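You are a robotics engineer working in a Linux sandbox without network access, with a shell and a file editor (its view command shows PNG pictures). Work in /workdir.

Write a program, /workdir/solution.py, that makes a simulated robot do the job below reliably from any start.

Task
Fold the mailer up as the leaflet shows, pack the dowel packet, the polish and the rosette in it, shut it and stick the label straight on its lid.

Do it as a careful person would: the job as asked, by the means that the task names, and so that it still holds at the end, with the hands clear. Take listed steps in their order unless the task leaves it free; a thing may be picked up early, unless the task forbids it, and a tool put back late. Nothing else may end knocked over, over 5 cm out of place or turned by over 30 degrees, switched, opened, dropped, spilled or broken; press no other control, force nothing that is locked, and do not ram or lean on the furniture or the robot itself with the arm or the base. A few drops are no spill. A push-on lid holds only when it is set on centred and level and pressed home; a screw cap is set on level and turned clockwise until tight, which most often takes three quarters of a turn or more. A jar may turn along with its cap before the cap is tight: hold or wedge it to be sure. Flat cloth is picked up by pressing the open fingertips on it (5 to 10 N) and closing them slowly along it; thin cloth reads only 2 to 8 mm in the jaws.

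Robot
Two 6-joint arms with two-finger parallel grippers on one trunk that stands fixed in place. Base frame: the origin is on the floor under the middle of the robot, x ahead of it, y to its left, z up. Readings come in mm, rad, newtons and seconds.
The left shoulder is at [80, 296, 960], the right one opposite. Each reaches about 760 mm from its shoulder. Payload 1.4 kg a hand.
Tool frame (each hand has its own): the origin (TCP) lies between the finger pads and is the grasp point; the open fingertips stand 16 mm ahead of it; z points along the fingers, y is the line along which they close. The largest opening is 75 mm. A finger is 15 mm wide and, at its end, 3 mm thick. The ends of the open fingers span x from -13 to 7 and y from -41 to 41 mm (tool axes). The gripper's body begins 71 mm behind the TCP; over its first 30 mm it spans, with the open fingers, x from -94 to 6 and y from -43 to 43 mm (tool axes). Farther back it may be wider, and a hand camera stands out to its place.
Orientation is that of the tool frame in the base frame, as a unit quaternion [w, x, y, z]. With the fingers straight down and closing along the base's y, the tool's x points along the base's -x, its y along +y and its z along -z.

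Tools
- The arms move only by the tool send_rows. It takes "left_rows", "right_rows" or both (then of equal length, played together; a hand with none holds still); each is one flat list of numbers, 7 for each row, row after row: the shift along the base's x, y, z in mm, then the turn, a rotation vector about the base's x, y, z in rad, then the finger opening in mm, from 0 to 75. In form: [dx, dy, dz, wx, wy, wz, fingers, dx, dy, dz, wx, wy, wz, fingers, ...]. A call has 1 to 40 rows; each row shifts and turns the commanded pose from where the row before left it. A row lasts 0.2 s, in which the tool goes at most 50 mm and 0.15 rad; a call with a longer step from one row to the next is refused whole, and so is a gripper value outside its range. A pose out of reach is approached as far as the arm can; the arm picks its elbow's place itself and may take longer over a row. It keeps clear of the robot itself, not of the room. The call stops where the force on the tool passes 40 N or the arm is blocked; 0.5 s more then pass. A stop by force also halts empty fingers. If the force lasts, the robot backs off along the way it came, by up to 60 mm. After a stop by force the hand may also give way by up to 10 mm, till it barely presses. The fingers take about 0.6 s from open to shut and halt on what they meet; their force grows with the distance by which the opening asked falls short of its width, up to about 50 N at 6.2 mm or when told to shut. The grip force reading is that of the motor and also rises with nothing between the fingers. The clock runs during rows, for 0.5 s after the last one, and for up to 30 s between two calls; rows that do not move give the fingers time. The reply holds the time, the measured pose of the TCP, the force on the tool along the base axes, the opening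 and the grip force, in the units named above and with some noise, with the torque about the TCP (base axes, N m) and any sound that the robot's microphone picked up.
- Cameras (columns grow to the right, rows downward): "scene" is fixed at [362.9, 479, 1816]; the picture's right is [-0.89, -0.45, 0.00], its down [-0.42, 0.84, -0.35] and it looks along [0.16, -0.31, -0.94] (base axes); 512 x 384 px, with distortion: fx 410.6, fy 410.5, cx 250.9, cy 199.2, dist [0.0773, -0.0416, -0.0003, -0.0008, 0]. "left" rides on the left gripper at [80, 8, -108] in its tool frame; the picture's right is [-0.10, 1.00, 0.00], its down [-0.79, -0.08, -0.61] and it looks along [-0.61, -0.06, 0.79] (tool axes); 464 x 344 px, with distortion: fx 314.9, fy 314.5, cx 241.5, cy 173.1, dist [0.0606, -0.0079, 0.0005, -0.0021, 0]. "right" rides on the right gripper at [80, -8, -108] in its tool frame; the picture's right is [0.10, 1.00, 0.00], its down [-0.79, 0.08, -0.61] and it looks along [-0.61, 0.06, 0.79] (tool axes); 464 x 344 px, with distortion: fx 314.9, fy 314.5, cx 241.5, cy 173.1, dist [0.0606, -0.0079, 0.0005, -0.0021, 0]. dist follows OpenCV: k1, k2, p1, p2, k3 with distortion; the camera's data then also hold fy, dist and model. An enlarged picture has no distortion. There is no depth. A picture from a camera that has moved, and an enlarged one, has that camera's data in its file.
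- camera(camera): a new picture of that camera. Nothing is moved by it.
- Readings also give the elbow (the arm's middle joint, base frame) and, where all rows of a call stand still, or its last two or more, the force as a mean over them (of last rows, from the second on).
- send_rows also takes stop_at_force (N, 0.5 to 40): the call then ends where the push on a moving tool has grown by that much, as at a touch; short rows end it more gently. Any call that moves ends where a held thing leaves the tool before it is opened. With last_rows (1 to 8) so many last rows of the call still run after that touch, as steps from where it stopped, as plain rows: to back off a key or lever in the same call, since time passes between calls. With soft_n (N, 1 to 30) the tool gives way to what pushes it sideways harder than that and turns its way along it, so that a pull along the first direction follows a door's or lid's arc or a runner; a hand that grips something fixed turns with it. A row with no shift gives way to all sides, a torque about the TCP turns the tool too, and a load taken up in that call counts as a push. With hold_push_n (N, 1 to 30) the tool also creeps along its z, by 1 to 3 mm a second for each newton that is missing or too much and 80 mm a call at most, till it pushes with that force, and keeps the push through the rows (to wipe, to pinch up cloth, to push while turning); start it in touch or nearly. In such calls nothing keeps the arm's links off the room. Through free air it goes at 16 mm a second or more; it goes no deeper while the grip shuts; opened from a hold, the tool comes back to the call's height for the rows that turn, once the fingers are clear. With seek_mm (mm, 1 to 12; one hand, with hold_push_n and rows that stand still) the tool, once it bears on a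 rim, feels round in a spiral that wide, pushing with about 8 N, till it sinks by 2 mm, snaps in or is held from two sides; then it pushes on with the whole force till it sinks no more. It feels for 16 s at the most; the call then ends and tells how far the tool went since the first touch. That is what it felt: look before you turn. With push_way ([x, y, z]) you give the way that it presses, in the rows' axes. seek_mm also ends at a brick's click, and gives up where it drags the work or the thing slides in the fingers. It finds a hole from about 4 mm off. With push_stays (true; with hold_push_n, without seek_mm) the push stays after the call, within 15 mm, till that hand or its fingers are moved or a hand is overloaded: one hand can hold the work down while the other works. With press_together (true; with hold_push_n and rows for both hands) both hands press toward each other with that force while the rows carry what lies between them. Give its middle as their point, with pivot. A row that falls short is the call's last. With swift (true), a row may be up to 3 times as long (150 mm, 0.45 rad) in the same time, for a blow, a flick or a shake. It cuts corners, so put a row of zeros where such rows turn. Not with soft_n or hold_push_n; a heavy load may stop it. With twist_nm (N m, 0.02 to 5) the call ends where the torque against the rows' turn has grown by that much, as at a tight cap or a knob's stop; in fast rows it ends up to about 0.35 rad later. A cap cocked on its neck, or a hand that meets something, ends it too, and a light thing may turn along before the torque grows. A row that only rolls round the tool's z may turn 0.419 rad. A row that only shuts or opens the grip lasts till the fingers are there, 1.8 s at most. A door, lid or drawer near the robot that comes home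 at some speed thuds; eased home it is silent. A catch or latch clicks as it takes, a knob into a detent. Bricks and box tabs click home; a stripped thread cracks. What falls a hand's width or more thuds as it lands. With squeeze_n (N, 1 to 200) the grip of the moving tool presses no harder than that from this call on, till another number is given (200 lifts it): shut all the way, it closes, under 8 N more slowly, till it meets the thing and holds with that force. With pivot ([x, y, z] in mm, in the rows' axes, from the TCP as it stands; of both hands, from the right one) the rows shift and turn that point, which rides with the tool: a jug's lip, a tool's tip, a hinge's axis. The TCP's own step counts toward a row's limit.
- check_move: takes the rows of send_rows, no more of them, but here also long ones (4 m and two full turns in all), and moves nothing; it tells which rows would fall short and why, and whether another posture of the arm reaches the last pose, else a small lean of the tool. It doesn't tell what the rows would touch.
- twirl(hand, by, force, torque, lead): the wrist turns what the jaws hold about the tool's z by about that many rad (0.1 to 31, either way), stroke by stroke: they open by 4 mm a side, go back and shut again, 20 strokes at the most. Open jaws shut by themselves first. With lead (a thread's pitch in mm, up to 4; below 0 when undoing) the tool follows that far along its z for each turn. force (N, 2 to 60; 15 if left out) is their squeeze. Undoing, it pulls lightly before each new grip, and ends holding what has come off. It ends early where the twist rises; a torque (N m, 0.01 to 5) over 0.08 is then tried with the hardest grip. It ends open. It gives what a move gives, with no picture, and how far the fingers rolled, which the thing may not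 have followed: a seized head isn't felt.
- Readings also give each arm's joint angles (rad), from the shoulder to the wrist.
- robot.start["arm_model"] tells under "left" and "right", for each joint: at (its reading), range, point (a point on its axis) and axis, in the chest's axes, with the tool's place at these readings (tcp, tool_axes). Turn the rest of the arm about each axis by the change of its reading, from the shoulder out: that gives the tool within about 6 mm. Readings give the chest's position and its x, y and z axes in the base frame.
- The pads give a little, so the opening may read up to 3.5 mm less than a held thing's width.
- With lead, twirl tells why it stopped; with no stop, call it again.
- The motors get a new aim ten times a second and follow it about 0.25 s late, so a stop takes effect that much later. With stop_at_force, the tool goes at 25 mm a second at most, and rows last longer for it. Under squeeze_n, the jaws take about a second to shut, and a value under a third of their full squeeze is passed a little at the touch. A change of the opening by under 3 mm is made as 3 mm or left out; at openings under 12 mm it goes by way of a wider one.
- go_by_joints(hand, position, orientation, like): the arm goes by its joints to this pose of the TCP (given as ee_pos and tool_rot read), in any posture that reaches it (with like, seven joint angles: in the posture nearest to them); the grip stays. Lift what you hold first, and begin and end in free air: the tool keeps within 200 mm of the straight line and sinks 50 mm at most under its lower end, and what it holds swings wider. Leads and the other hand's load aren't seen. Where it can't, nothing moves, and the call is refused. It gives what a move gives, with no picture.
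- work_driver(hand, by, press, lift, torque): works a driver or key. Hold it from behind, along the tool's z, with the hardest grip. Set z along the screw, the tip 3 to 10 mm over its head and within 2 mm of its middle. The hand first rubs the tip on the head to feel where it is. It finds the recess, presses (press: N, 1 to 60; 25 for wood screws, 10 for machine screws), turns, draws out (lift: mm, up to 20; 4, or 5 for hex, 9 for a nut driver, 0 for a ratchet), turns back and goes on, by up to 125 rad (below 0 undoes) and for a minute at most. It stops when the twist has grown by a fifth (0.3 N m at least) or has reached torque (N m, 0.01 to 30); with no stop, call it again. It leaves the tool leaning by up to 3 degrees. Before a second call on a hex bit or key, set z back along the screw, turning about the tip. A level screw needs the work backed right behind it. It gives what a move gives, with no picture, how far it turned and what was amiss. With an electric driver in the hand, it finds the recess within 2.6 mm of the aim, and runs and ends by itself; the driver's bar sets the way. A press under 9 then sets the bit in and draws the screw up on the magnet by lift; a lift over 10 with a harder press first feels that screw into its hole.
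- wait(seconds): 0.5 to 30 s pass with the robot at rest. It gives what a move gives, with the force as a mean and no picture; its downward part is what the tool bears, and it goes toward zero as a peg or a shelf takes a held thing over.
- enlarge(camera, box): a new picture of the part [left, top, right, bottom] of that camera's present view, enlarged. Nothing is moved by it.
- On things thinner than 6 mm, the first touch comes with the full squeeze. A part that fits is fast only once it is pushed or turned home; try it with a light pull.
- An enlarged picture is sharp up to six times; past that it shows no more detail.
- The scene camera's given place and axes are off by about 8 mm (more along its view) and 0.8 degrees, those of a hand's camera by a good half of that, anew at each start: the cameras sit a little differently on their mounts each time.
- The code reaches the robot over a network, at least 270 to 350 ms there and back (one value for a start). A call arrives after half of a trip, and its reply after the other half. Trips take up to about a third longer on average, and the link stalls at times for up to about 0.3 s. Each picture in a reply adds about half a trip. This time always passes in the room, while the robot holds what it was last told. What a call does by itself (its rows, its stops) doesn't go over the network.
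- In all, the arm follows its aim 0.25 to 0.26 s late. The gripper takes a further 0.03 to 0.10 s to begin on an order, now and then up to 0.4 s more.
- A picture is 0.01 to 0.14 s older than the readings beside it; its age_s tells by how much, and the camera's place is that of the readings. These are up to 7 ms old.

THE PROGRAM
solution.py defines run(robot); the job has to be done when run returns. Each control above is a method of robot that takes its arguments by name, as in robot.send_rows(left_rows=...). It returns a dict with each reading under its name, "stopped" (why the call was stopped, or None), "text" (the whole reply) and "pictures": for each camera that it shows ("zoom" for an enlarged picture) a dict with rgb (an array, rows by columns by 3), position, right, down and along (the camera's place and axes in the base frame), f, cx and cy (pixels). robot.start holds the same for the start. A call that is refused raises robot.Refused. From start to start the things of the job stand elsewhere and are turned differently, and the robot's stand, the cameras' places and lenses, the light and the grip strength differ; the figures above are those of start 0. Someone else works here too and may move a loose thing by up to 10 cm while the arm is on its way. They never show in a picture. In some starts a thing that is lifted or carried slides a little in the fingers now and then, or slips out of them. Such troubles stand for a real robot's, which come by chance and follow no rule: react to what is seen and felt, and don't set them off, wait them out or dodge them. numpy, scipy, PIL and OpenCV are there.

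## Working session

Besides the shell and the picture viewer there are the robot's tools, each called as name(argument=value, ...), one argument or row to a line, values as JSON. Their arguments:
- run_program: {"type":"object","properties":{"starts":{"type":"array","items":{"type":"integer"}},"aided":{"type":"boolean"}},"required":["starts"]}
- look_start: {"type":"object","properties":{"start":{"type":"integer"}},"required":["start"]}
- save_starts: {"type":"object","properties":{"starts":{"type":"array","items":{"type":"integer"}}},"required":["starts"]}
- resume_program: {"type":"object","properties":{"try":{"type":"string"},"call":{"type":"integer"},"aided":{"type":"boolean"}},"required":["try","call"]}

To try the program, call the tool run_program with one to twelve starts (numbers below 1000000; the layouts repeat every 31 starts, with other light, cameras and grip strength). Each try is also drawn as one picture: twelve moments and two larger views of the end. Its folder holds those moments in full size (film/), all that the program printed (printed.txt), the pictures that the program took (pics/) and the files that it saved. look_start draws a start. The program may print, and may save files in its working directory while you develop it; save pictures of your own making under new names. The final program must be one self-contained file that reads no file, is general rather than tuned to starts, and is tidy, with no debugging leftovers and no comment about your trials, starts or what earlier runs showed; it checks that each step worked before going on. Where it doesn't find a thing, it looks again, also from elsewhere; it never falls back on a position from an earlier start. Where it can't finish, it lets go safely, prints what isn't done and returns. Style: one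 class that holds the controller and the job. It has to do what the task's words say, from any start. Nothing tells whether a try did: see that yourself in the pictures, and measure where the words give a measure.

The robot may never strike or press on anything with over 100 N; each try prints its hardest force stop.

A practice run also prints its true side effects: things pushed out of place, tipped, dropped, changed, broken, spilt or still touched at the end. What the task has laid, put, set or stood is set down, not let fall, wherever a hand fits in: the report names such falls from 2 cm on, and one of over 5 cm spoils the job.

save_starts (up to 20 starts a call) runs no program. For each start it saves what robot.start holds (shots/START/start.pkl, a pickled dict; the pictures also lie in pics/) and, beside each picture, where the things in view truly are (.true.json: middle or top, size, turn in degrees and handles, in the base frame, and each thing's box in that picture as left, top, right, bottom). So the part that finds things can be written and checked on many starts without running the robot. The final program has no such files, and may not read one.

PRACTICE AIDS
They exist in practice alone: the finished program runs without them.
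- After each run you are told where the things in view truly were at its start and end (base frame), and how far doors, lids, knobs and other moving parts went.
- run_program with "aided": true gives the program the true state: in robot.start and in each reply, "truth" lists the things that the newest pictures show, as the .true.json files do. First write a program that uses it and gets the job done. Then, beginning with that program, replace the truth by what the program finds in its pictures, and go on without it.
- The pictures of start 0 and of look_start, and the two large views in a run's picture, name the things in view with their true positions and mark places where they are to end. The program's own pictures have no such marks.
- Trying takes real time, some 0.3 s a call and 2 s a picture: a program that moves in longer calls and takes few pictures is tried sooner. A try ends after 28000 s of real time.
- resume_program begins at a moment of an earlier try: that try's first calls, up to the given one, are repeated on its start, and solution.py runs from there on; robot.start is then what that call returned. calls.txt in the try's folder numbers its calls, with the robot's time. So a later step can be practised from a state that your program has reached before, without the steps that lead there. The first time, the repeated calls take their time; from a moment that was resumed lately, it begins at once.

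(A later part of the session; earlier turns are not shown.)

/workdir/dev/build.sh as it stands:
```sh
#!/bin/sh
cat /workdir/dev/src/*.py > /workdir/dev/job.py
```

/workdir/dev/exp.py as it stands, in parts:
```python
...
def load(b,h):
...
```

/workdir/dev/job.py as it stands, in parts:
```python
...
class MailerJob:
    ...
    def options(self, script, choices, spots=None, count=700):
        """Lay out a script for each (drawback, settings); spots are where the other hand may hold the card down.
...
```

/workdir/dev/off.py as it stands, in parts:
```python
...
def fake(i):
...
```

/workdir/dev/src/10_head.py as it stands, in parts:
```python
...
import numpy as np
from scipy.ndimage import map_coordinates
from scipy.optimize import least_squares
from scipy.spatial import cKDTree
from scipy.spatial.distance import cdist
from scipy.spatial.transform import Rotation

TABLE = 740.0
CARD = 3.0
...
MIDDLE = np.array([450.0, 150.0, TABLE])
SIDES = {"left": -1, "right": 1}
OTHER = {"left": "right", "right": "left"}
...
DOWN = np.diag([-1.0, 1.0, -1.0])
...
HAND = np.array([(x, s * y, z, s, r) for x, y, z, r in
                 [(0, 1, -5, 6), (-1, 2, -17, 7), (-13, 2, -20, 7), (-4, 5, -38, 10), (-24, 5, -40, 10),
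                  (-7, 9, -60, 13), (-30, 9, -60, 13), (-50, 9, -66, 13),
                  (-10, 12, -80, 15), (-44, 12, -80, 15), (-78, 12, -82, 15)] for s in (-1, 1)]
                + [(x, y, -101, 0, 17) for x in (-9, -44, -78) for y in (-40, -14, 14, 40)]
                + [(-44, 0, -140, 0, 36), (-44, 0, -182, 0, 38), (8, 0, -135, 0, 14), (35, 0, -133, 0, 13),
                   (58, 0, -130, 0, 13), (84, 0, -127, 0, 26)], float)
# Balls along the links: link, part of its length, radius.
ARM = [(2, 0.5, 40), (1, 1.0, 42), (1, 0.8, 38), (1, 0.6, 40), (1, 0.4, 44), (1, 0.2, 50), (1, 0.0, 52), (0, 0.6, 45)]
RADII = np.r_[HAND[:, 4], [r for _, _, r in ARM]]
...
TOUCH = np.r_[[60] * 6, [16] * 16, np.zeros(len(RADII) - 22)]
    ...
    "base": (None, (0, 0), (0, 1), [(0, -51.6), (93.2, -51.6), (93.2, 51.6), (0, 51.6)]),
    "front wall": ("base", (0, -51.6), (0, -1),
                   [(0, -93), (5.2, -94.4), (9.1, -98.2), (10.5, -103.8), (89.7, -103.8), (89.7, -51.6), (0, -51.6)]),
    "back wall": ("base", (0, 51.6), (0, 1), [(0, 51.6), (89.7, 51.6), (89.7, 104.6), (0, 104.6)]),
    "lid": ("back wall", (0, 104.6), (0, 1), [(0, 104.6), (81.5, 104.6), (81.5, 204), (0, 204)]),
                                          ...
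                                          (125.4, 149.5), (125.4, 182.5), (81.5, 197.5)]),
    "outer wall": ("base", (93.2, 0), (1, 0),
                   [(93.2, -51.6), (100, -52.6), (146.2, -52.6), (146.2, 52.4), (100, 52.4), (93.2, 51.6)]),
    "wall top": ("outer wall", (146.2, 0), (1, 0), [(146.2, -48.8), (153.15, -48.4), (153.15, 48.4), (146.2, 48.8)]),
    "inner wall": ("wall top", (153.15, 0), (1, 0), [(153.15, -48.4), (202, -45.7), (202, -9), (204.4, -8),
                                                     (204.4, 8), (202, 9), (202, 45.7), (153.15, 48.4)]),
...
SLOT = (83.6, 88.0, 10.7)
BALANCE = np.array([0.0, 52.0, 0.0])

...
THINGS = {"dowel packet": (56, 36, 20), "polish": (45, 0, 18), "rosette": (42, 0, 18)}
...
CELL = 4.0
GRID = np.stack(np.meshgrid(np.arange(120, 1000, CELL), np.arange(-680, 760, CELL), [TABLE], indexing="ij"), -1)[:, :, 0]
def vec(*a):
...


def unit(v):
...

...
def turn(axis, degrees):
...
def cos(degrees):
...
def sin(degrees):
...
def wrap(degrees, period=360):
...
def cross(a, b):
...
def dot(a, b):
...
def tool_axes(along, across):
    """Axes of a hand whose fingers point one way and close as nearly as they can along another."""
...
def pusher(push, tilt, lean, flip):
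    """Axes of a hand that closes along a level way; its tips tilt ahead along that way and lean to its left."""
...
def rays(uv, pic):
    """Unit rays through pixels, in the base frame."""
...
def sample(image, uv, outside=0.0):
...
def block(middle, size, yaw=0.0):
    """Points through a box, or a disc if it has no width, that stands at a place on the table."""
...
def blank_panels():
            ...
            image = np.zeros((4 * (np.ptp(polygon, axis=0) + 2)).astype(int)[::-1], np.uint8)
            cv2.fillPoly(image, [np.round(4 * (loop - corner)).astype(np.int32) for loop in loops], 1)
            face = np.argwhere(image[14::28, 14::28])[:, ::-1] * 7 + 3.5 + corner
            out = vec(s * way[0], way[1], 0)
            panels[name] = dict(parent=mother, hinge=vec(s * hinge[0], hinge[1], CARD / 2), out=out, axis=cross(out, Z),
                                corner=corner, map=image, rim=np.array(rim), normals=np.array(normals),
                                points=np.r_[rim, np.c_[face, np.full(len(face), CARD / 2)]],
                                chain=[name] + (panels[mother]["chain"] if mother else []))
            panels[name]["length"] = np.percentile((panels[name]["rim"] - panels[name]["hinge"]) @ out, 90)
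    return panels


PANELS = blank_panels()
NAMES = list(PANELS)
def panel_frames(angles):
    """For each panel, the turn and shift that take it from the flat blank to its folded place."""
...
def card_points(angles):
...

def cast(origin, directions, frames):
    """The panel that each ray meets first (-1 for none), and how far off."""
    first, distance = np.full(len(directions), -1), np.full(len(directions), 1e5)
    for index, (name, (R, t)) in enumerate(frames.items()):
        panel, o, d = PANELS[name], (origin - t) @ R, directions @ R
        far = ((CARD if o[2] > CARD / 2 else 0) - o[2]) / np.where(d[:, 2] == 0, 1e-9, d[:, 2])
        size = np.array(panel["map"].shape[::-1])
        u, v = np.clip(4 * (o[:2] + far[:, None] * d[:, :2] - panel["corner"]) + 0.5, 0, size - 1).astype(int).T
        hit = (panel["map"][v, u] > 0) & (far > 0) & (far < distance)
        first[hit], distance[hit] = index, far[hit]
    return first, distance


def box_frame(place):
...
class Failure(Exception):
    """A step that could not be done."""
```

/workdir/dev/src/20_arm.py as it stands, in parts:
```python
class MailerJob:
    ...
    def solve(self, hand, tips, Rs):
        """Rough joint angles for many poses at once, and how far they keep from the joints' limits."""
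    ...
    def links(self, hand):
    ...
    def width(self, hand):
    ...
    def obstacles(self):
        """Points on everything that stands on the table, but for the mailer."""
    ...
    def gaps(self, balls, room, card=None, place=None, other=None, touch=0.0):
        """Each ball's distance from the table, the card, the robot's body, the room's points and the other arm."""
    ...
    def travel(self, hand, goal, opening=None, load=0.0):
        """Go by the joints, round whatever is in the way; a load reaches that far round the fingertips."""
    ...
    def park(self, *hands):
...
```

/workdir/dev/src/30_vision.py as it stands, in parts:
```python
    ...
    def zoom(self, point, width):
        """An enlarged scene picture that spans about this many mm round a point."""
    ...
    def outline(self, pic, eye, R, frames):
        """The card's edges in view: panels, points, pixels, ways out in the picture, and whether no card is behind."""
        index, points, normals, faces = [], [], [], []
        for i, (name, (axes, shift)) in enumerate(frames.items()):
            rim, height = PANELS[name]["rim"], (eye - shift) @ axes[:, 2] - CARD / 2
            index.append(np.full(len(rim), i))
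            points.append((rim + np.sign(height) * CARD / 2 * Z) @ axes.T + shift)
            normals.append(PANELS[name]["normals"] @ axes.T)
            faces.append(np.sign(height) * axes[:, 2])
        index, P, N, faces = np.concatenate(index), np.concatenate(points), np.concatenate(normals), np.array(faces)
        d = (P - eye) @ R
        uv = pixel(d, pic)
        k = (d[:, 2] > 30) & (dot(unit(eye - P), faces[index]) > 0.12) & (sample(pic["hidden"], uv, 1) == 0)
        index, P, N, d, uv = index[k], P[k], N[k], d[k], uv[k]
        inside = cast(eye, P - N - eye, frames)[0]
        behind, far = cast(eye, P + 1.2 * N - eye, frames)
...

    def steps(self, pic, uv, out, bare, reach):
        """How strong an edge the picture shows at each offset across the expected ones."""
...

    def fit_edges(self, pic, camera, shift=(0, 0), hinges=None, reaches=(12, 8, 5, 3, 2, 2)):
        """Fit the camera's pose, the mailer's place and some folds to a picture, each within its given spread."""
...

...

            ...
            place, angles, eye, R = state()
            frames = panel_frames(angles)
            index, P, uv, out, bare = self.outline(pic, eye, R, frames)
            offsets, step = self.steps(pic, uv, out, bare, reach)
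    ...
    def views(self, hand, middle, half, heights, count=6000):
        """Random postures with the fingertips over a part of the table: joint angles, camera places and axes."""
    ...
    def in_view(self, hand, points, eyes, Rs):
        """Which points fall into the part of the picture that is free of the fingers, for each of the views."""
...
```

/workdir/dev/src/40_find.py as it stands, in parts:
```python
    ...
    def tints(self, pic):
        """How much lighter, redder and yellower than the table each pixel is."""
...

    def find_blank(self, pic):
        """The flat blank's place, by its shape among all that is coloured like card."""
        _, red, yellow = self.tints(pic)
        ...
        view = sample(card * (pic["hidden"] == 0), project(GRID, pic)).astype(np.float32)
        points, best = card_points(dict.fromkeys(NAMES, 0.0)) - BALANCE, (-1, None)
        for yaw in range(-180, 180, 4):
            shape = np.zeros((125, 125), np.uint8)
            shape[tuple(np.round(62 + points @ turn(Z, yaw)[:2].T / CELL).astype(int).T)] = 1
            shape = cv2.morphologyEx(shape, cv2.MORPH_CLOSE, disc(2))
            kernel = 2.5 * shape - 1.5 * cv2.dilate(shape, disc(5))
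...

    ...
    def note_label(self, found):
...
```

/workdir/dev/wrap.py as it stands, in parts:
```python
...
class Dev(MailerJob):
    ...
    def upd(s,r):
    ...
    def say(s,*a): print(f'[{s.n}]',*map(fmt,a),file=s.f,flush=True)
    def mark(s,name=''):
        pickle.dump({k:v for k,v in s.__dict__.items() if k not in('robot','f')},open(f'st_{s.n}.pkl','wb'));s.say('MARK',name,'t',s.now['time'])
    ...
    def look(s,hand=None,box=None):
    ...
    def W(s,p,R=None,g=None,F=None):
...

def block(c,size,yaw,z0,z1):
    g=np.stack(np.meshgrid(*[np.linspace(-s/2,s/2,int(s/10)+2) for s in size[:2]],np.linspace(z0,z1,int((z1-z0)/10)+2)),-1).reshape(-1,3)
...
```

View /workdir/pics/a.png

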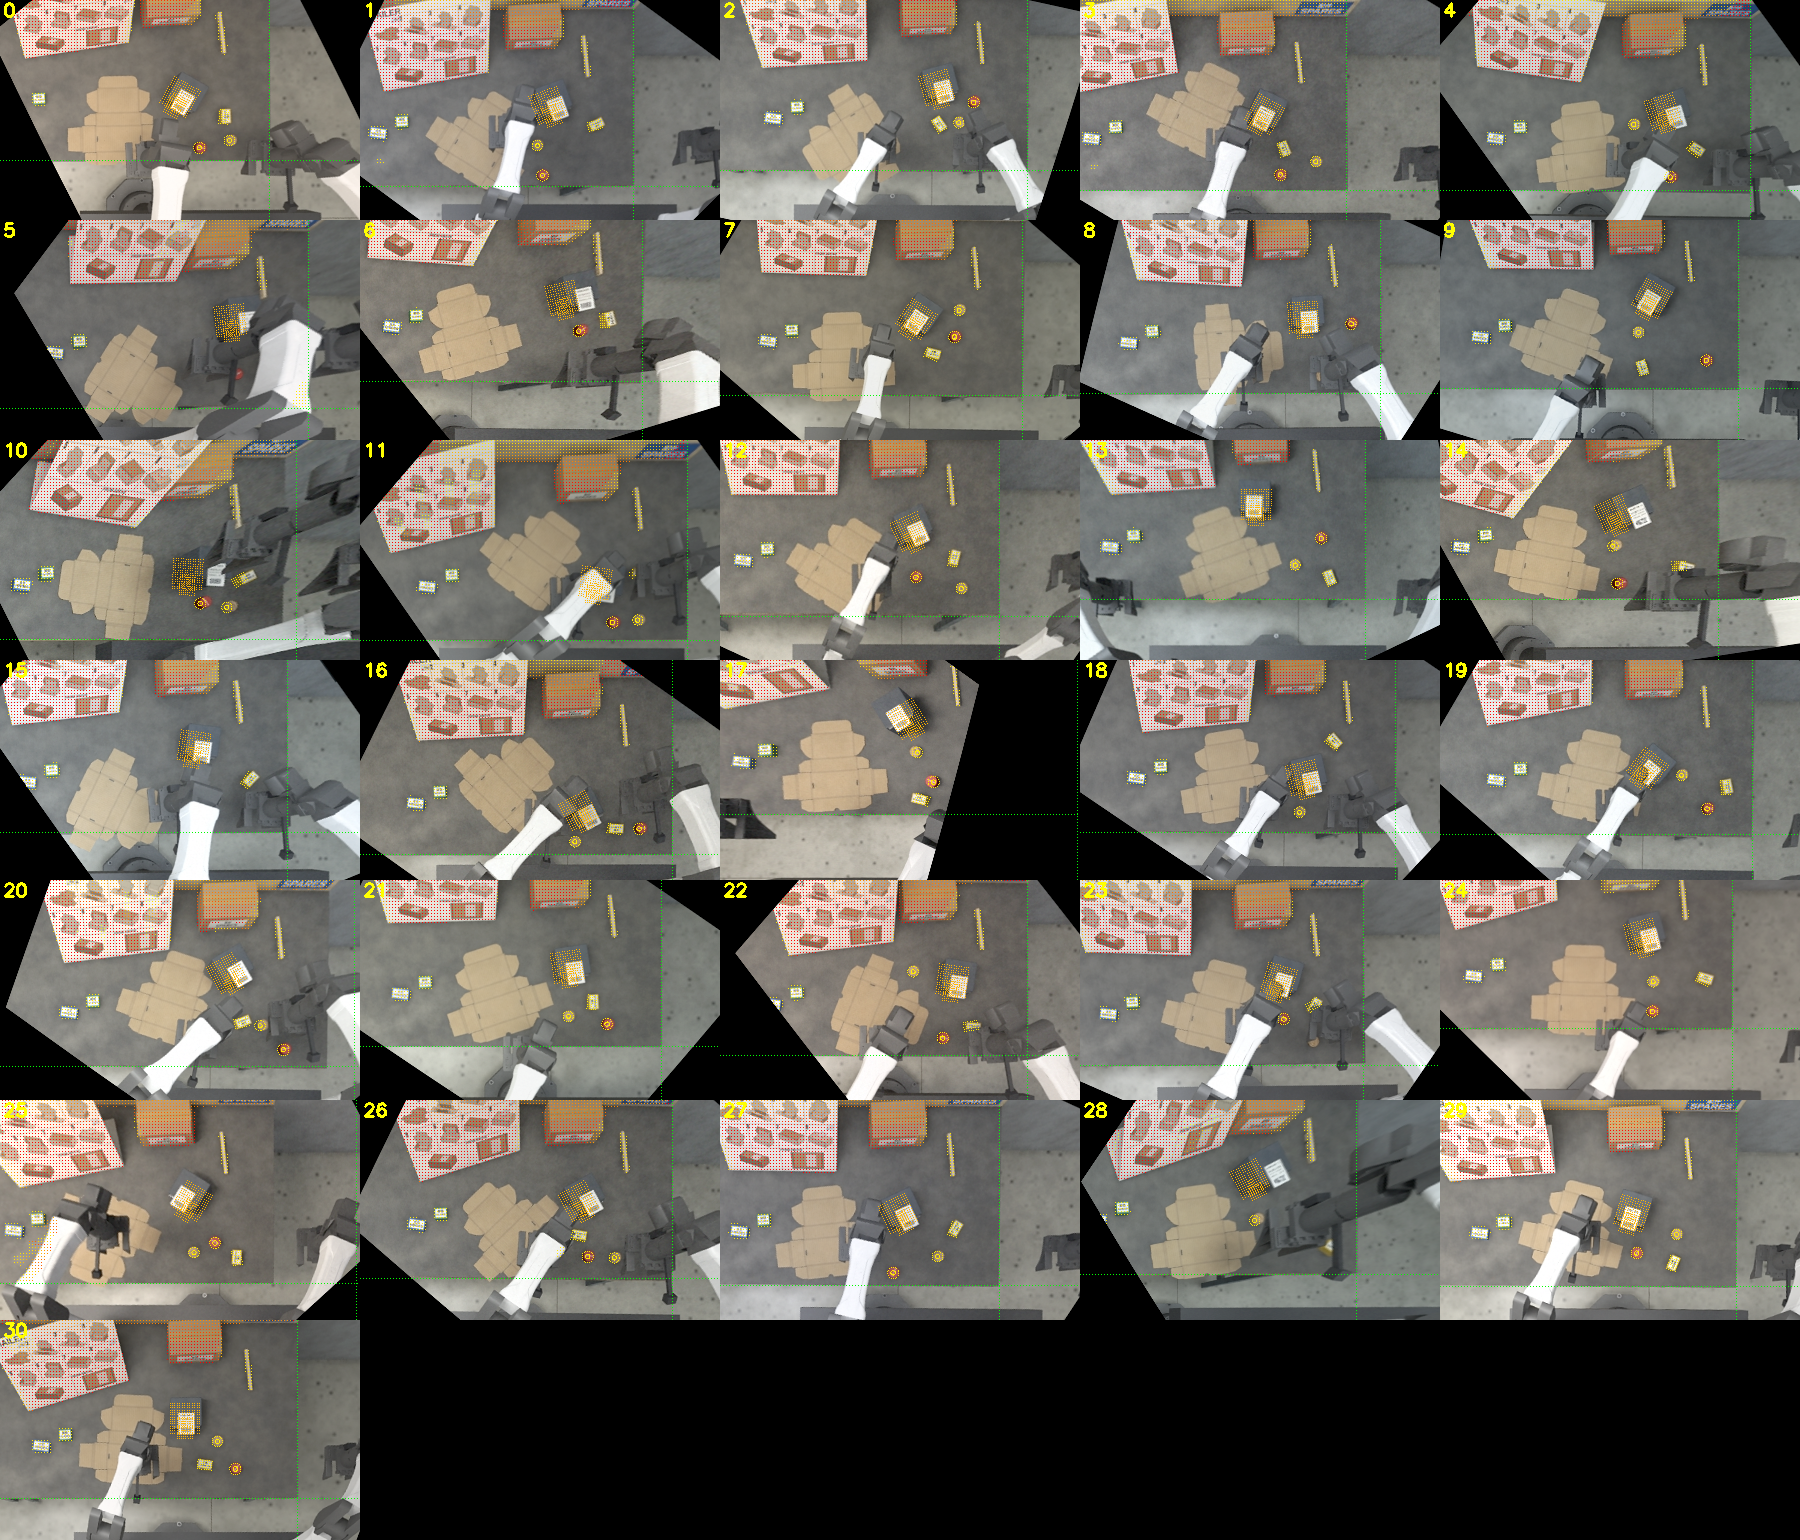

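```bash
cd /workdir; python3 - <<'E'
s=open('dev/src/10_head.py').read()
s=s.replace('''from scipy.optimize import least_squares
''','''from scipy.optimize import least_squares
from scipy.sparse import csr_matrix
from scipy.sparse.csgraph import dijkstra
''').replace('from scipy.ndimage import map_coordinates','from scipy.ndimage import distance_transform_edt, map_coordinates, uniform_filter1d')
s=s.replace('''# Balls along the links''','''# Points along the four edges of a finger, from the tip of its pad.
FINGER = np.array([(x, y, -back) for back in np.arange(0, 56, 1.5)
                   for x in (7, -7 - 0.75 * back) for y in (0, np.interp(back, (0, 2, 28, 58), (1.5, 3, 7, 19)))])
# Balls along the links''')
s=s.replace('''BALANCE =''','''# A crease gives way at this moment for each mm of its length, and keeps a share of the angle beyond its give.
CREASE, KEEPS, GIVE = 0.75, 0.6, 12.0
BALANCE =''')
s=s.replace('''            panels[name]["length"] = np.percentile((panels[name]["rim"] - panels[name]["hinge"]) @ out, 90)
''','''            reach = (polygon - panels[name]["hinge"][:2]) @ out[:2]
            panels[name]["moment"] = CREASE * np.ptp(polygon[reach < 1] @ cross(out, Z)[:2])
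''')
s=s.replace('''def cast(origin''','''def over(name, points):
    """Which points, given in the flat blank's frame, lie over or under a panel."""
    panel = PANELS[name]
    size = np.array(panel["map"].shape[::-1])
    u, v = np.clip(4 * (points[:, :2] - panel["corner"]) + 0.5, 0, size - 1).astype(int).T
    return panel["map"][v, u] > 0


def touching(angles, name, point, R, lead):
    """Where a pad's tip is when its finger touches a panel's outer face near a point, and the way that it pushes.

    The finger is the one on the side of the tool's y given by lead; with lead 0 the fingers are shut."""
    axes, shift = panel_frames(angles)[name]
    finger = np.concatenate([FINGER * [1, side, 1] for side in ([lead] if lead else [1, -1])])
    points = finger @ R.T @ axes + point
    return axes @ (point - points[over(name, points), 2].max(initial=0) * Z) + shift, axes[:, 2]


def spring(name, rest, angle):
    """The moment with which a crease resists at an angle."""
    return PANELS[name]["moment"] * np.clip((angle - rest) / (max(rest, 0) * (1 / KEEPS - 1) + GIVE), 0, 1)


def stop(tip, R, opening=0.0, folds=None, force=0 * Z):
    """A pose on a hand's way in the box's frame, with the folds that have changed by then and the push it takes."""
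    return dict(tip=tip, R=R, opening=opening, folds=folds or {}, force=force)


def cast(origin''')
s=s.replace('''        panel, o, d = PANELS[name], (origin - t) @ R, directions @ R
        far = ((CARD if o[2] > CARD / 2 else 0) - o[2]) / np.where(d[:, 2] == 0, 1e-9, d[:, 2])
        size = np.array(panel["map"].shape[::-1])
        u, v = np.clip(4 * (o[:2] + far[:, None] * d[:, :2] - panel["corner"]) + 0.5, 0, size - 1).astype(int).T
        hit = (panel["map"][v, u] > 0) & (far > 0) & (far < distance)
''','''        o, d = (origin - t) @ R, directions @ R
        far = ((CARD if o[2] > CARD / 2 else 0) - o[2]) / np.where(d[:, 2] == 0, 1e-9, d[:, 2])
        hit = over(name, o + far[:, None] * d) & (far > 0) & (far < distance)
''')
s=s.replace('''    for index, (name, (R, t)) in enumerate(frames.items()):
        o, d''','''    for name, (R, t) in frames.items():
        o, d''').replace("first[hit], distance[hit] = index, far[hit]","first[hit], distance[hit] = NAMES.index(name), far[hit]")
open('dev/src/10_head.py','w').write(s)

s=open('dev/src/30_vision.py').read()
s=s.replace('''        index, points, normals, faces = [], [], [], []
        for i, (name, (axes, shift)) in enumerate(frames.items()):
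            rim, height = PANELS[name]["rim"], (eye - shift) @ axes[:, 2] - CARD / 2
            index.append(np.full(len(rim), i))
            points.append((rim + np.sign(height) * CARD / 2 * Z) @ axes.T + shift)
            normals.append(PANELS[name]["normals"] @ axes.T)
            faces.append(np.sign(height) * axes[:, 2])
        index, P, N, faces = np.concatenate(index), np.concatenate(points), np.concatenate(normals), np.array(faces)
''','''        index, points, normals, faces = [], [], [], np.zeros((len(NAMES), 3))
        for name, (axes, shift) in frames.items():
            rim, side = PANELS[name]["rim"], np.sign((eye - shift) @ axes[:, 2] - CARD / 2)
            index.append(np.full(len(rim), NAMES.index(name)))
            points.append((rim + side * CARD / 2 * Z) @ axes.T + shift)
            normals.append(PANELS[name]["normals"] @ axes.T)
            faces[NAMES.index(name)] = side * axes[:, 2]
        index, P, N = np.concatenate(index), np.concatenate(points), np.concatenate(normals)
''')
s=s.replace("hinges=None, reaches=(12, 8, 5, 3, 2, 2)):","hinges=None, reaches=(12, 8, 5, 3, 2, 2), without=()):")
s=s.replace('''            frames = panel_frames(angles)
            index, P, uv''','''            frames = {name: frame for name, frame in panel_frames(angles).items()
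                      if not set(PANELS[name]["chain"]) & set(without)}
            index, P, uv''')
open('dev/src/30_vision.py','w').write(s)
E
cat > dev/src/45_inspect.py <<'E'

    # ---------------------------------------------------------------- inspecting the folds

    def likeness(self, pic, angles):
        """How well the mailer, folded so, explains a picture's edges and its card-coloured parts."""
        M, origin = box_frame(self.place)
        eye, R, frames = (pic["at"] - origin) @ M, M.T @ pic["R"], panel_frames(angles)
        if "card" not in pic:
            uv = np.argwhere(pic["hidden"][::6, ::6] == 0)[:, ::-1] * 6.0
            _, red, yellow = self.tints(pic)
            pic["card"] = rays(uv, pic), sample(np.clip(np.minimum(red / 0.08, yellow / 0.12), 0, 1), uv) - 0.5
        _, _, uv, out, bare = self.outline(pic, eye, R, frames)
        step = self.steps(pic, uv, out, bare, 2)[1].max(1)
        edges = np.clip(step / np.where(bare, 20, 10), 0, 1) - 0.55
        return edges.sum() + 0.6 * pic["card"][1][cast(eye, pic["card"][0] @ M, frames)[0] >= 0].sum()

    def viewpoints(self, names, hands):
        """Hands and postures from which these flaps show their angles well, the best first."""
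        M, origin = box_frame(self.place)
        frames, groups = panel_frames(self.angles), {True: [], False: []}
        for name, (R, t) in frames.items():
            rim = PANELS[name]["rim"][::3] @ R.T + t
            groups[bool(set(PANELS[name]["chain"]) & set(names))].append(np.c_[rim, np.tile(R[:, 2], (len(rim), 1))])
        anchor = np.concatenate(groups[False])
        flaps, found = np.concatenate(groups[True] or [anchor]), []
        for hand in hands:
            q, eyes, Rs = self.views(hand, origin + M @ flaps[:, :3].mean(0), 260, (70, 240), 8000)
            eyes, Rs = (eyes - origin) @ M, M.T @ Rs
            sights = flaps[:, :3] - eyes[:, None]
            facing = np.abs(dot(unit(sights), flaps[:, 3:]))
            worth = self.in_view(hand, flaps[:, :3], eyes, Rs) * np.interp(facing, (0.2, 0.4, 0.75, 1), (0, 1, 1, 0.3))
            worth *= np.interp(np.linalg.norm(sights, axis=-1), (250, 500), (1, 0.4))
            worth *= (0.3 + np.minimum(self.in_view(hand, anchor[:, :3], eyes, Rs).mean(1), 0.7))[:, None]
            other = self.balls(OTHER[hand], self.links(OTHER[hand]), self.width(OTHER[hand]))
            for i in np.argsort(-worth.mean(1))[:25]:
                lines = (eyes[i] + np.multiply.outer(np.linspace(0.2, 1, 9), sights[i])) @ M.T + origin
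                clear = (cdist(lines.reshape(-1, 3), other) > RADII + 10).all(1).reshape(9, -1).all(0)
                clear &= cast(eyes[i], sights[i], frames)[1] > 0.96
                found.append(((worth[i] * clear).mean() - 0.03 * np.abs(q[i] - self.aim[hand]).max(), hand, q[i]))
        return [view[1:] for view in sorted(found, key=lambda view: -view[0])]

    def inspect(self, guesses=({},), hands=SIDES):
        """Look at the mailer with a hand's camera; take its place, and its folds from the likeliest of the guesses."""
        names, tried = list(guesses[0]), []
        for hand, q in self.viewpoints(names, hands):
            if len(tried) == 4 or any(hand == h and np.abs(q - done).max() < 0.4 for h, done in tried):
                continue
            try:
                self.travel(hand, q)
            except Failure:
                continue
            tried.append((hand, q))
            if self.judge(self.look(hand), guesses):
                return
            if len(tried) == 2:
                self.find_again()
        raise Failure("the mailer cannot be made out")

    def judge(self, pic, guesses):
        before, names = (self.place, self.angles), list(guesses[0])
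        loose = {name: 1.5 for name, angle in self.angles.items() if abs(angle) > 3}
        fit = self.fit_edges(pic, (0.4, 0.002), (6, 2), reaches=(20, 12, 8, 5, 3, 2), without=names)
        if fit is not None and fit["hit"].mean() > 0.4:
            self.place = fit["place"]
        self.angles = max(({**self.angles, **guess} for guess in guesses), key=lambda angles: self.likeness(pic, angles))
        fit = self.fit_edges(pic, (0.4, 0.002), (3, 1), {**loose, **dict.fromkeys(names, 6)}, reaches=(8, 5, 3, 2, 2))
        if fit is not None:
            flaps = np.isin(fit["panel"], [i for i, n in enumerate(NAMES) if set(PANELS[n]["chain"]) & set(names)])
            self.note("judge", fit["hit"].mean() * 100, len(fit["hit"]), fit["hit"][flaps].sum(), flaps.sum())
            if fit["hit"].mean() > 0.55 and (not names or fit["hit"][flaps].sum() > max(8, 0.5 * flaps.sum())):
                self.place, self.angles = fit["place"], fit["angles"]
                return True
        self.place, self.angles = before
        return False

    def find_again(self):
        """Search the scene picture for the mailer, which is not where it was."""
        self.park(*SIDES)
        pic, start = self.zoom(box_frame(self.place)[1], 800), self.place
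        found = self.find_blank(pic, np.arange(-40, 41, 4) + start[2])
        if found is not None:
            self.place = found
            fit = self.fit_edges(pic, (0, 0), (15, 5))
            self.place = fit["place"] if fit is not None and fit["hit"].mean() > 0.4 else start
E
cat > dev/src/50_plan.py <<'E'

    # ---------------------------------------------------------------- planning

    def lay_out(self, angles, script, choices, spots=(), held=None):
        """All the ways of a piece of work, one for each (drawback, settings), and all holds for the other hand.

        Spots are (x, y, z, drawback) where the card may be held down, for the first so many stops."""
        ways = [script(*settings) for _, *settings in choices]
        cards = [card_points({**angles, **s["folds"]}) for s in ways[0]]
        work = dict(ways=ways, cards=[cKDTree(card) for card in cards], held=held, holds=None,
                    cost=np.array([choice[0] for choice in choices], float),
                    **{key: np.array([[s[key] for s in way] for way in ways], float) for key in ("tip", "R", "opening")})
        if len(spots):
            rng = np.random.default_rng(1)
            swing, lean, roll = rng.uniform((0, 0, -180), (360, 58, 180), (1500, 3)).T
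            Rs = Rotation.from_euler("ZYZ", np.c_[swing, lean, roll], degrees=True).as_matrix() @ DOWN
            spots = np.array(spots, float)[rng.integers(len(spots), size=len(Rs))]
            holds = dict(tip=np.stack([spots[:, :3], spots[:, :3] + 10 * Z - 35 * Rs[..., 2]], 1),
                         R=np.stack([Rs, Rs], 1), opening=np.zeros((len(Rs), 2)), cost=lean / 12 + spots[:, 3])
            swept = cKDTree(np.concatenate(cards[:held]))
            balls = holds["tip"][:, :, None] + (HAND[:, :3] @ Rs.transpose(0, 2, 1))[:, None]
            gap = swept.query(balls, distance_upper_bound=80)[0] - CARD / 2 + TOUCH[:len(HAND)] - HAND[:, 4]
            work["holds"] = {key: value[gap.min((1, 2)) > 4] for key, value in holds.items()}
            work["holds"]["cards"] = [swept, swept]
        return work

    def rate(self, hand, options, place, room):
        """The options that this hand can do at a place: their numbers, their room to spare and the arm's balls."""
        M, origin = box_frame(place)
        q, slack = self.solve(hand, origin + options["tip"] @ M.T, M @ options["R"])
        k = np.flatnonzero(slack.min(1) > 0.07)
        balls = self.balls(hand, q[k], options["opening"][k])
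        spare = 80 * slack[k].min(1)
        for i, card in enumerate(options["cards"]):
            spare = np.minimum(spare, self.gaps(balls[:, i], room, card, place, touch=TOUCH).min(1))
        return k[spare > 3], spare[spare > 3], balls[spare > 3]

    def choose(self, work, place, room, hands=SIDES):
        """The best hand, way and hold for a piece of work at a place, or None."""
        holds, best, (M, origin) = work["holds"], None, box_frame(place)
        for hand in hands:
            k, spare, balls = self.rate(hand, work, place, room)
            if len(k) and holds:
                j, free, others = self.rate(OTHER[hand], holds, place, room)
                free = np.minimum(free, origin[0] + holds["tip"][j, 0] @ M[0] - self.edge - 5)
                if not len(j):
                    continue
                first = np.argsort(holds["cost"][j] - np.minimum(free, 15))[:120]
                j, free, others = j[first], free[first], others[first]
            for i in np.argsort(work["cost"][k] - np.minimum(spare, 15))[:8]:
                plan = dict(hand=hand, way=work["ways"][k[i]], hold=None, held=work["held"],
                            score=min(spare[i], 15) - work["cost"][k[i]])
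                if best and plan["score"] < best["score"]:
                    break
                if holds:
                    path = balls[i, :work["held"]]
                    apart = cdist(others[:, 0].reshape(-1, 3), path.reshape(-1, 3)) - np.tile(RADII, len(path))
                    apart = np.minimum((apart.min(1).reshape(len(j), -1) - RADII).min(1) - 10, free)
                    scores = np.where(apart > 3, np.minimum(apart, 15) - 15 - holds["cost"][j], -np.inf)
                    plan["hold"] = holds["tip"][j[scores.argmax()]], holds["R"][j[scores.argmax()], 0]
                    plan["score"] += scores.max()
                if plan["score"] > (best["score"] if best else -np.inf):
                    best = plan
        return best

    def handles(self):
        """Grips by which the mailer can be slid: the spread fingers in the flat front wall's notch, or that wall."""
        if self.angles["front wall"] < 30:
            tip = vec(0, -104, 0)
            return [stop(tip, turn(Y, lean) @ pusher(X, 0, tilt, flip), 14) for flip in SIDES.values()
                    for tilt, lean in ((-3, 0), (-15, 0), (-3, 6), (-3, -6))]
        return [stop(vec(x, -51.6, 36), turn(Y, lean) @ pusher(Y, 0, 0, flip), 24) for flip in SIDES.values()
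                for x, lean in ((-30, 0), (30, 25), (-30, -25))]

    def routes(self):
        """All places to which the mailer can be slid, what that costs, and a function that gives the legs there."""
        axes = [self.place[i] + step * np.arange(np.floor((low - self.place[i]) / step), (high - self.place[i]) / step + 1)
                for i, (low, high, step) in enumerate([(self.edge - 20, 580, 15), (-130, 440, 15)])]
        axes.append(self.place[2] + 7.5 * np.arange(48))
        cells = np.stack(np.meshgrid(*axes, indexing="ij"), -1)
        shape, cells = cells.shape[:3], cells.reshape(-1, 3)
        start = np.abs(cells - self.place).sum(1).argmin()
        Ms, origins = Rotation.from_euler("z", cells[:, 2:], degrees=True).as_matrix(), cells * [1, 1, 0] + TABLE * Z

        card, points = card_points(self.angles), self.obstacles()
        balance = Ms[:, 0] @ card.mean(0) + origins[:, 0] - self.edge
        clearance = np.minimum(balance - 20, 30)
        for low, high in ((0, 35), (35, 85), (85, 300)):
            free = np.ones(GRID.shape[:2], bool)
            index = np.round((points[points[:, 2] >= TABLE + low - 5, :2] - GRID[0, 0, :2]) / CELL).astype(int)
            free[tuple(index[((index >= 0) & (index < free.shape)).all(1)].T)] = False
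            free[0, 0], free[GRID[..., 0] < 168 * (low > 80)] = False, False
            distance = CELL * distance_transform_edt(free)
            part = card[(card[:, 2] >= low) & (card[:, 2] < high)]
            for point in part[np.unique(np.round(part[:, :2] / 14), axis=0, return_index=True)[1]]:
                index = np.round((Ms[:, :2] @ point + origins[:, :2] - GRID[0, 0, :2]) / CELL).astype(int)
                clearance = np.minimum(clearance, distance[tuple(index.clip(0, np.array(free.shape) - 1).T)] - 4)
        valid = np.flatnonzero(clearance >= min(10, clearance[start] - 2))

        modes, room, edges = list(product(SIDES, self.handles())), cKDTree(points), []
        size, number = len(cells), np.arange(len(cells)).reshape(shape)
        for m, (hand, grip) in enumerate(modes, 1):
            q, slack = self.solve(hand, origins[valid] + Ms[valid] @ grip["tip"], Ms[valid] @ grip["R"])
            k = slack > 0.05
            k[k] = self.gaps(self.balls(hand, q[k], grip["opening"]), room, touch=TOUCH).min(1) > 5
            usable = np.zeros(size, bool)
            usable[valid[k]] = True
            here = valid[k]
            edges += [(here, here + m * size, np.full(len(here), 300.0 + m % 4 * 10)), (here + m * size, here, np.ones(len(here)))]
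            for step in product((-1, 0, 1), repeat=3):
                there = np.roll(number, step, (0, 1, 2)).ravel()[here]
                ok = usable[there] & (np.abs(cells[there] - cells[here])[:, :2].max(1) < 16) & any(step)
                weight = np.linalg.norm(np.multiply(step, (15, 15, 20))) * (1 + (30 - clearance[there[ok]]) / 10)
                edges.append((here[ok] + m * size, there[ok] + m * size, weight))
        a, b, weight = (np.concatenate(part) for part in zip(*edges))
        cost, previous = dijkstra(csr_matrix((weight, (a, b)), ((len(modes) + 1) * size,) * 2), indices=start,
                                  return_predecessors=True)
        k = np.flatnonzero(np.isfinite(cost[:size]) & (clearance > 14) & (balance > 50))

        def first_leg(i):
            nodes = [k[i]]
            while nodes[0] != start:
                nodes.insert(0, previous[nodes[0]])
            nodes = np.array(nodes[1:])
            end = np.flatnonzero(nodes < size)[0]
            path = cells[nodes[:end] % size]
            path[:, 2] = np.unwrap(path[:, 2], period=360)
            return *modes[nodes[0] // size - 1], path, end == len(nodes) - 1

        return cells[k], cost[k] + 15 * (30 - clearance[k]), first_leg

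    def best_place(self, works, places, costs):
        """The number of the place that suits the first piece of work and as many of the next as can be."""
        pool = self.rng.permutation(len(places))[:2500]
        Ms = Rotation.from_euler("z", places[pool, 2:], degrees=True).as_matrix()
        origins, ease, going = places[pool] * [1, 1, 0] + TABLE * Z, -costs[pool] / 1500, np.ones(len(pool), bool)
        for work in works:
            few, best = self.rng.permutation(len(work["ways"]))[:40], np.zeros(len(pool))
            tips, Rs = work["tip"][few, 1::3], work["R"][few, 1::3]
            for hand in SIDES:
                slack = self.solve(hand, origins[going, None, None] + np.einsum("pij,wsj->pwsi", Ms[going], tips),
                                   Ms[going, None, None] @ Rs)[1].min(2)
                best[going] = np.maximum(best[going], np.clip(slack - 0.05, 0, 0.2).sum(1))
            going &= best > 0
            ease += going * (2 + np.minimum(best, 2) / 2)
        room, tried, best = cKDTree(self.obstacles()), [], (0, None)
        for i in pool[np.argsort(-ease)]:
            if len(tried) >= (40 if best[0] > 50 * len(works) else 120):
                break
            if any(np.abs(np.r_[places[i, :2] - p[:2], 3 * wrap(places[i, 2] - p[2])]).max() < 25 for p in tried):
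                continue
            tried.append(places[i])
            total = -costs[i] / 150
            for n, work in enumerate(works):
                plan = total + 75 * (len(works) - n) > best[0] and self.choose(work, places[i], room)
                if not plan:
                    break
                total += 60 + plan["score"]
            if total > best[0]:
                best = total, i
        self.note("best", best[0], len(works), len(tried))
        return best[1]
E
cat > dev/src/60_fold.py <<'E'

    # ---------------------------------------------------------------- the ways of the fingers

    @staticmethod
    def base_spots(xs=(-60, -30, 0, 30, 60), ys=(-25, 0, 25)):
        return [(x, y, CARD, np.hypot(x, y) / 30) for x, y in product(xs, ys)]

    def scoop_work(self, angles, name):
        """The pad of an open finger catches the far edge of a row of flat panels and lifts them round a crease."""
        panel = PANELS[name]
        push, reach = -panel["out"], 200.1 if name == "back wall" else 108.8

        def script(across, lean, flip):
            R = pusher(push, 5, lean, flip)
            hinge = (panel["hinge"] + across * panel["axis"]) * [1, 1, 0] + flip * 35 * R[:, 1]
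            way = [stop(hinge - (reach + 5) * push + height * Z, R, 70) for height in (40, 0)]
            for angle in np.linspace(0, 36, 5):
                tipped = turn(panel["axis"], angle)
                force = tipped @ (3 * push + (angle > 0) * panel["moment"] / reach * Z)
                way.append(stop(hinge - reach * tipped @ push, R, 70, {name: angle}, force))
            return way

        choices = [(abs(lean) / 8, *rest, lean, flip) for *rest, lean, flip in
                   product((-27, 27), (-24, -12, 0, 12, 24), (1, -1))]
        return self.lay_out(angles, script, choices, self.base_spots())

    def notch_work(self, angles):
        """The fingers spread in the front wall's notch and lift the wall."""
        hinge = PANELS["front wall"]["hinge"]

        def script(share, lean, flip):
            R = turn(Y, lean) @ pusher(X, 0, -2, flip)
            way = [stop(vec(0, -104, height), R) for height in (40, 0)]
            for angle in np.linspace(0, 34, 5):
                tipped = turn(X, -angle)
                grip = hinge + tipped @ (-46 * Y)
                held = turn(X, -share * angle)
                way.append(stop(grip + held @ vec(0, -6.4, -1.5), held @ R, 16, {"front wall": angle},
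                                tipped @ Z * min(angle / 8, 1) * PANELS["front wall"]["moment"] / 46))
            return way

        choices = [(10 * (0.8 - share) + abs(lean) / 2, share, lean, flip)
                   for share, lean, flip in product((0.8, 0.5, 0.25), (-6, 0, 6), (1, -1))]
        return self.lay_out(angles, script, choices, self.base_spots(ys=(-15, 0)))

    @staticmethod
    def swing_way(angles, name, face, reach, top, across, tilts, lean, flip):
        """The shut fingers go under the end of a raised flap and push it round its crease."""
        panel, rest = PANELS[name], angles[name]
        point, way = (panel["hinge"] + across * panel["axis"] + (reach - 13) * panel["out"]) * [1, 1, 0], []
        for angle in np.linspace(max(rest, np.degrees(24 / reach)), top, 8):
            R = pusher(-panel["out"], np.interp(angle, (45, 110), tilts), lean, flip)
            tip, normal = touching({**angles, name: angle}, face, point, R, 0)
            tip[2] = max(tip[2], 3 + 7 * abs(sin(lean)))
            way.append(stop(tip, R, 0, {name: angle}, normal * spring(name, rest, angle) / (reach - 10)))
        first = way[0]
        outside = first["tip"] + np.interp(rest, (15, 60), (26, 14)) * panel["out"] + 14 * max(-cos(rest), 0) * Z
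        return [stop(outside + 45 * Z + 8 * panel["out"], first["R"]), stop(outside, first["R"])] + way

    def swing_work(self, angles, name, top):
        face, reach = {"front wall": (name, 52.2), "tuck": (name, 47.7), "back wall": ("lid", 152.4)}[name]
        spots, held = self.base_spots(), None
        if name == "tuck":
            spots = [(x, y, CARD, abs(x) / 30) for x, y in product((-60, -30, 0, 30, 60), (140, 160))]
            angles = {**angles, "back wall": 0}
        elif name == "front wall":
            spots = self.base_spots(ys=(14, 24))
        elif top > 120:
            spots += [(x, -88, CARD, abs(x) / 40) for x in (-110, -70, -30, 30, 70, 110)]
        if top > 140:
            held = 2 + np.searchsorted(np.linspace(max(angles[name], np.degrees(24 / reach)), top, 8), 132) + 1
        choices = [(abs(lean) / 10 + abs(tilts[0] - 45) / 5, across, tilts, lean, flip) for across, tilts, lean, flip in
                   product((-35, 35), ((45, 45), (45, 20), (35, 5)), (-35, -15, 0, 15, 35), (1, -1))]
        return self.lay_out(angles, lambda *settings: self.swing_way(angles, name, face, reach, top, *settings),
                            choices, spots, held)

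    def pinch_work(self, angles, name, top):
        """One finger sweeps an ear or a wing round, and the two then pinch it toward the panel that it hangs on."""
        panel, rest = PANELS[name], angles[name]
        axes, shift = panel_frames(angles)[panel["parent"]]
        out, inward, hinge = axes @ panel["out"], axes[:, 2], axes @ panel["hinge"] + shift
        up = cross(out, inward) * np.sign(cross(out, inward)[2])
        point = vec(panel["hinge"][0], {"front wall": -78, "back wall": 78, "lid": 150}[panel["parent"]], 0)
        point += 29 * panel["out"]

        def script(slope, skew, flip):
            R = turn(up, skew) @ tool_axes(-out * cos(slope) - up * sin(slope), flip * inward)
            way = []
            for angle in np.r_[np.linspace(min(rest, 100), 125, 6), (125 + top) / 2, top]:
                if angle > 100:
                    R = tool_axes(-out * cos(slope) - up * sin(slope), flip * inward)
                pad, normal = touching({**angles, name: angle}, name, point, R, flip)
                opening = (pad - hinge) @ inward + CARD / 2 + np.interp(angle, (0, 90, 125), (45, 12, 0))
                force = normal * spring(name, rest, angle) / 33
                force -= (angle >= 125) * inward * (force @ inward)
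                way.append(stop(pad - flip * opening / 2 * R[:, 1], R, opening, {name: angle}, force))
            first = way[0]
            outside = first["tip"] + 12 * (out * sin(rest) - inward * cos(rest))
            return [stop(outside - back * first["R"][:, 2], first["R"], first["opening"]) for back in (55, 0)] + way

        choices = [(abs(slope - 45) / 15 + abs(skew) / 8, slope, skew, flip)
                   for slope, skew, flip in product((25, 35, 45, 55, 70, 85), (0,), (1, -1))]
        spots = self.base_spots() + [(s * x, 0, CARD, 3) for side, s in SIDES.items() for x in (125, 175)
                                     if angles[f"{side} outer wall"] < 4]
        spots += [(s * 89.7, y, 56, 0) for side, s in SIDES.items() for y in (-30, 0) if angles[f"{side} inner wall"] > 80]
        return self.lay_out(angles, script, choices, spots)

    def roll_work(self, angles, side):
        """The fingers raise a side wall, push its inner part over and down, and pinch the double wall together."""
        s, (outer, top, inner) = SIDES[side], (f"{side} {part}" for part in ("outer wall", "wall top", "inner wall"))
        push = -s * X

        def script(across, tilt, lean, flip):
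            way = self.swing_way(angles, outer, inner, 108.8, 88, across, (tilt, 0), lean, flip)
            way = way[:3] + way[3::2]
            point, rolled = vec(s * 189, way[-1]["tip"][1], 0), angles[top] + angles[inner]
            for angle in np.linspace(min(rolled, 100), 125, 6):
                folds = {outer: 90, top: min(angle, 90), inner: max(angle - 90, 0)}
                R = pusher(push, 12, lean, flip)
                pad, normal = touching({**angles, **folds}, inner, point, R, flip)
                opening = np.interp(angle, (0, 90, 125), (40, 56, 44))
                way.append(stop(pad - flip * opening / 2 * R[:, 1], R, opening, folds,
                                normal * spring(top, rolled / 2, max(angle, rolled + 5)) / 38))
            for angle, opening, x, z in ((60, 30, 81, 20), (90, 14, 89, 17)):
                way.append(stop(vec(s * x, point[1], z), pusher(push, 0, lean, flip), opening, {**folds, inner: angle}))
            return way

        choices = [(abs(lean) / 10 + (45 - tilt) / 5, s * y, tilt, lean, flip) for y, tilt, lean, flip in
                   product((-12, 0, 12), (45, 35), (-30, -15, 0, 15, 30), (1, -1))]
        return self.lay_out(angles, script, choices, self.base_spots(-s * vec(20, 40, 60)))
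E
python3 - <<'E'
s=open('/workdir/dev/src/40_find.py').read()
s=s.replace('''    def find_blank(self, pic):
        """The flat blank's place, by its shape among all that is coloured like card."""''','''    def find_blank(self, pic, yaws=range(-180, 180, 4)):
        """The mailer's place, by its shape among all that is coloured like card."""''')
s=s.replace('''        points, best = card_points(dict.fromkeys(NAMES, 0.0)) - BALANCE, (-1, None)
        for yaw in range(-180, 180, 4):
            shape = np.zeros((125, 125), np.uint8)
            shape[tuple(np.round(62 + points @ turn(Z, yaw)[:2].T / CELL).astype(int).T)] = 1
''','''        points, best = card_points(self.angles) - BALANCE, (-1, None)
        sight = (MIDDLE if self.place is None else box_frame(self.place)[1]) - pic["at"]
        for yaw in yaws:
            shape, turned = np.zeros((161, 161), np.uint8), points @ turn(Z, yaw).T
            shape[tuple(np.round(80 + (turned - np.outer(turned[:, 2], sight / sight[2]))[:, :2] / CELL).astype(int).T)] = 1
''')
open('/workdir/dev/src/40_find.py','w').write(s)
s=open('/workdir/dev/wrap.py').read()
s=s.replace("    def mark(","    note=say\n    def mark(")
open('/workdir/dev/wrap.py','w').write(s)
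E
sh dev/build.sh
cat >> dev/off.py <<'E'
LAY=pickle.load(open('/workdir/dev/layouts.pkl','rb'))
def world(i):
    b,T=fake(i);L=LAY[i];b.place=L['place'].copy();b.edge=L['edge'];b.end=L['end'];c=L['clutter'];b.clutter=c[(c[:,0]>b.edge+360)|((c[:,1]>380)&(c[:,2]<770)&(c[:,0]>b.edge+120))]
    b.note=lambda *a:print('   ',*map(fmt,a))
    if 'label' in T: b.note_label((vec(*T['label']['centre']),T['label']['yaw']-90))
    else: b.note_label((vec(T['label feeder']['centre'][0]-43,T['label feeder']['centre'][1],815),180))
    b.things={n:dict(middle=vec(*T[n]['centre']),yaw=T[n]['yaw'],points=block(T[n]['centre'],THINGS[n],T[n]['yaw'])) for n in THINGS if n in T}
    return b
E
python3 - <<'E'
s=open('/workdir/dev/wrap.py').read()
s=s[:s.index('def block(c,size')]
open('/workdir/dev/wrap.py','w').write(s)
E
cat > /tmp/t2.py <<'E'
import sys; sys.path.insert(0,'/workdir/dev')
from off import *
b=world(20);A=dict(b.angles);W=[]
def add(tag,f,**upd):
    t=time.time();w=f(dict(A));W.append((tag,w));A.update({k.replace('_',' '):v for k,v in upd.items()});print(tag,round(time.time()-t,1),len(w['ways']),len(w['holds']['tip']),w['held'])
add('scoop back',lambda a:b.scoop_work(a,'back wall'),back_wall=10)
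add('tuck',lambda a:b.swing_work(a,'tuck',112),tuck=58)
add('back1',lambda a:b.swing_work(a,'back wall',95),back_wall=50)
add('back2',lambda a:b.swing_work(a,'back wall',164),back_wall=88)
add('notch',lambda a:b.notch_work(a),front_wall=12)
add('front',lambda a:b.swing_work(a,'front wall',165),front_wall=90)
for s in SIDES:
  for e in('front','back'): add(s+e,lambda a:b.pinch_work(a,f'{s} {e} ear',160),**{f'{s} {e} ear':90})
for s in SIDES:
  add('scoop '+s,lambda a:b.scoop_work(a,s+' outer wall'),**{s+' outer wall':12})
  add('roll '+s,lambda a:b.roll_work(a,s),**{s+' outer wall':90,s+' wall top':90,s+' inner wall':90})
for s in SIDES: add(s+' wing',lambda a:b.pinch_work(a,f'{s} wing',170),**{f'{s} wing':95})
room=cKDTree([[2000,0,0]]);b.edge=200
P=[(x,y,a) for a,ys in((0,(100,250)),(-45,(150,)),(-90,(0,120,250))) for y in ys for x in(350,430,510)]
print(' '*12,*[f'{p[0]},{p[1]}'.rjust(7) for p in P])
for tag,w in W:
    t=time.time();r=[b.choose(w,vec(*p),room) for p in P]
    print(tag.ljust(12),*[(f"{p['hand'][0]}{p['score']:.0f}" if p else '-').rjust(7) for p in r],round((time.time()-t)/len(P),2))
E
python3 /tmp/t2.py
```

```text
scoop back 3.2 20 1080 None
tuck 1.7 60 1129 None
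back1 0.9 60 149 None
back2 0.3 60 47 9
notch 2.0 18 189 None
front 1.0 60 21 9
leftfront 1.0 12 240 None
leftback 1.0 12 254 None
rightfront 1.0 12 249 None
rightback 1.1 12 264 None
scoop left 0.8 20 138 None
roll left 1.4 60 150 None
scoop right 1.0 20 133 None
roll right 1.9 60 123 None
left wing 1.5 12 207 None
right wing 1.1 12 206 None
             350,100 430,100 510,100 350,250 430,250 510,250 350,150 430,150 510,150   350,0   430,0   510,0 350,120 430,120 510,120 350,250 430,250 510,250
scoop back       l15     l14     l13     l12     l11      l8     l14     l10       -       -       -       -       -       -       -       -       -       - 0.23
tuck             l12     l12      l8       -       -       -       -       -       -       -       -       -       -       -       -       -       -       - 0.03
back1            l10     l10      l8      l9      l8      l4     l-1       -       -       -       -       -       -       -       -       -       -       - 0.03
back2             l9     l10      l8      l7      l6      l5      l5       -       -       -       -       -       -       -       -       -       -       - 0.01
notch              -       -       -       -    l-11       -    l-13    l-13       -       -       -       -       -       -       -       -       -       - 0.12
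front              -       -       -     r-3       -       -     r-6      r4      r4       -    r-11       -       -    r-11      r0       -       -      r0 0.08
leftfront         r1       -     l-6       -       -       -       -      l6      l3     l10     l10     l10     l10     l10     l10     l10     l10      l8 0.08
leftback           -       -       -       -       -       -       -       -       -       -       -       -       -       -       -       -       -       - 0.01
rightfront         -       -       -     l-4       -       -      r6       -       -     r10     r10     r10     r10     r10      r9     r10      r9      r2 0.14
rightback          -       -       -       -       -       -       -       -       -       -       -       -       -       -       -       -       -       - 0.0
scoop left         -      l7      l3       -      l1       -       -      l7      l2      l7      l9      l9      l7      l9      l2     l-1      l1     l-0 0.05
roll left          -       -       -       -       -       -       -       -       -       -       -       -       -       -       -       -       -       - 0.02
scoop right        -       -       -      l5       -       -      r9      r3       -      r7      r9      r9      r7      r9      r9      r7      r9       - 0.06
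roll right         -       -       -       -       -       -       -       -       -       -       -       -       -       -       -       -       -       - 0.01
left wing         l3      l1      l6       -      l1      l6      l8      l8      l7     l11     l12       -     l11       -       -      l6       -       - 0.07
right wing         -       -       -       -       -       -       -       -       -      r9     r10       -      r9      r9       -      r9      r8       - 0.04
```

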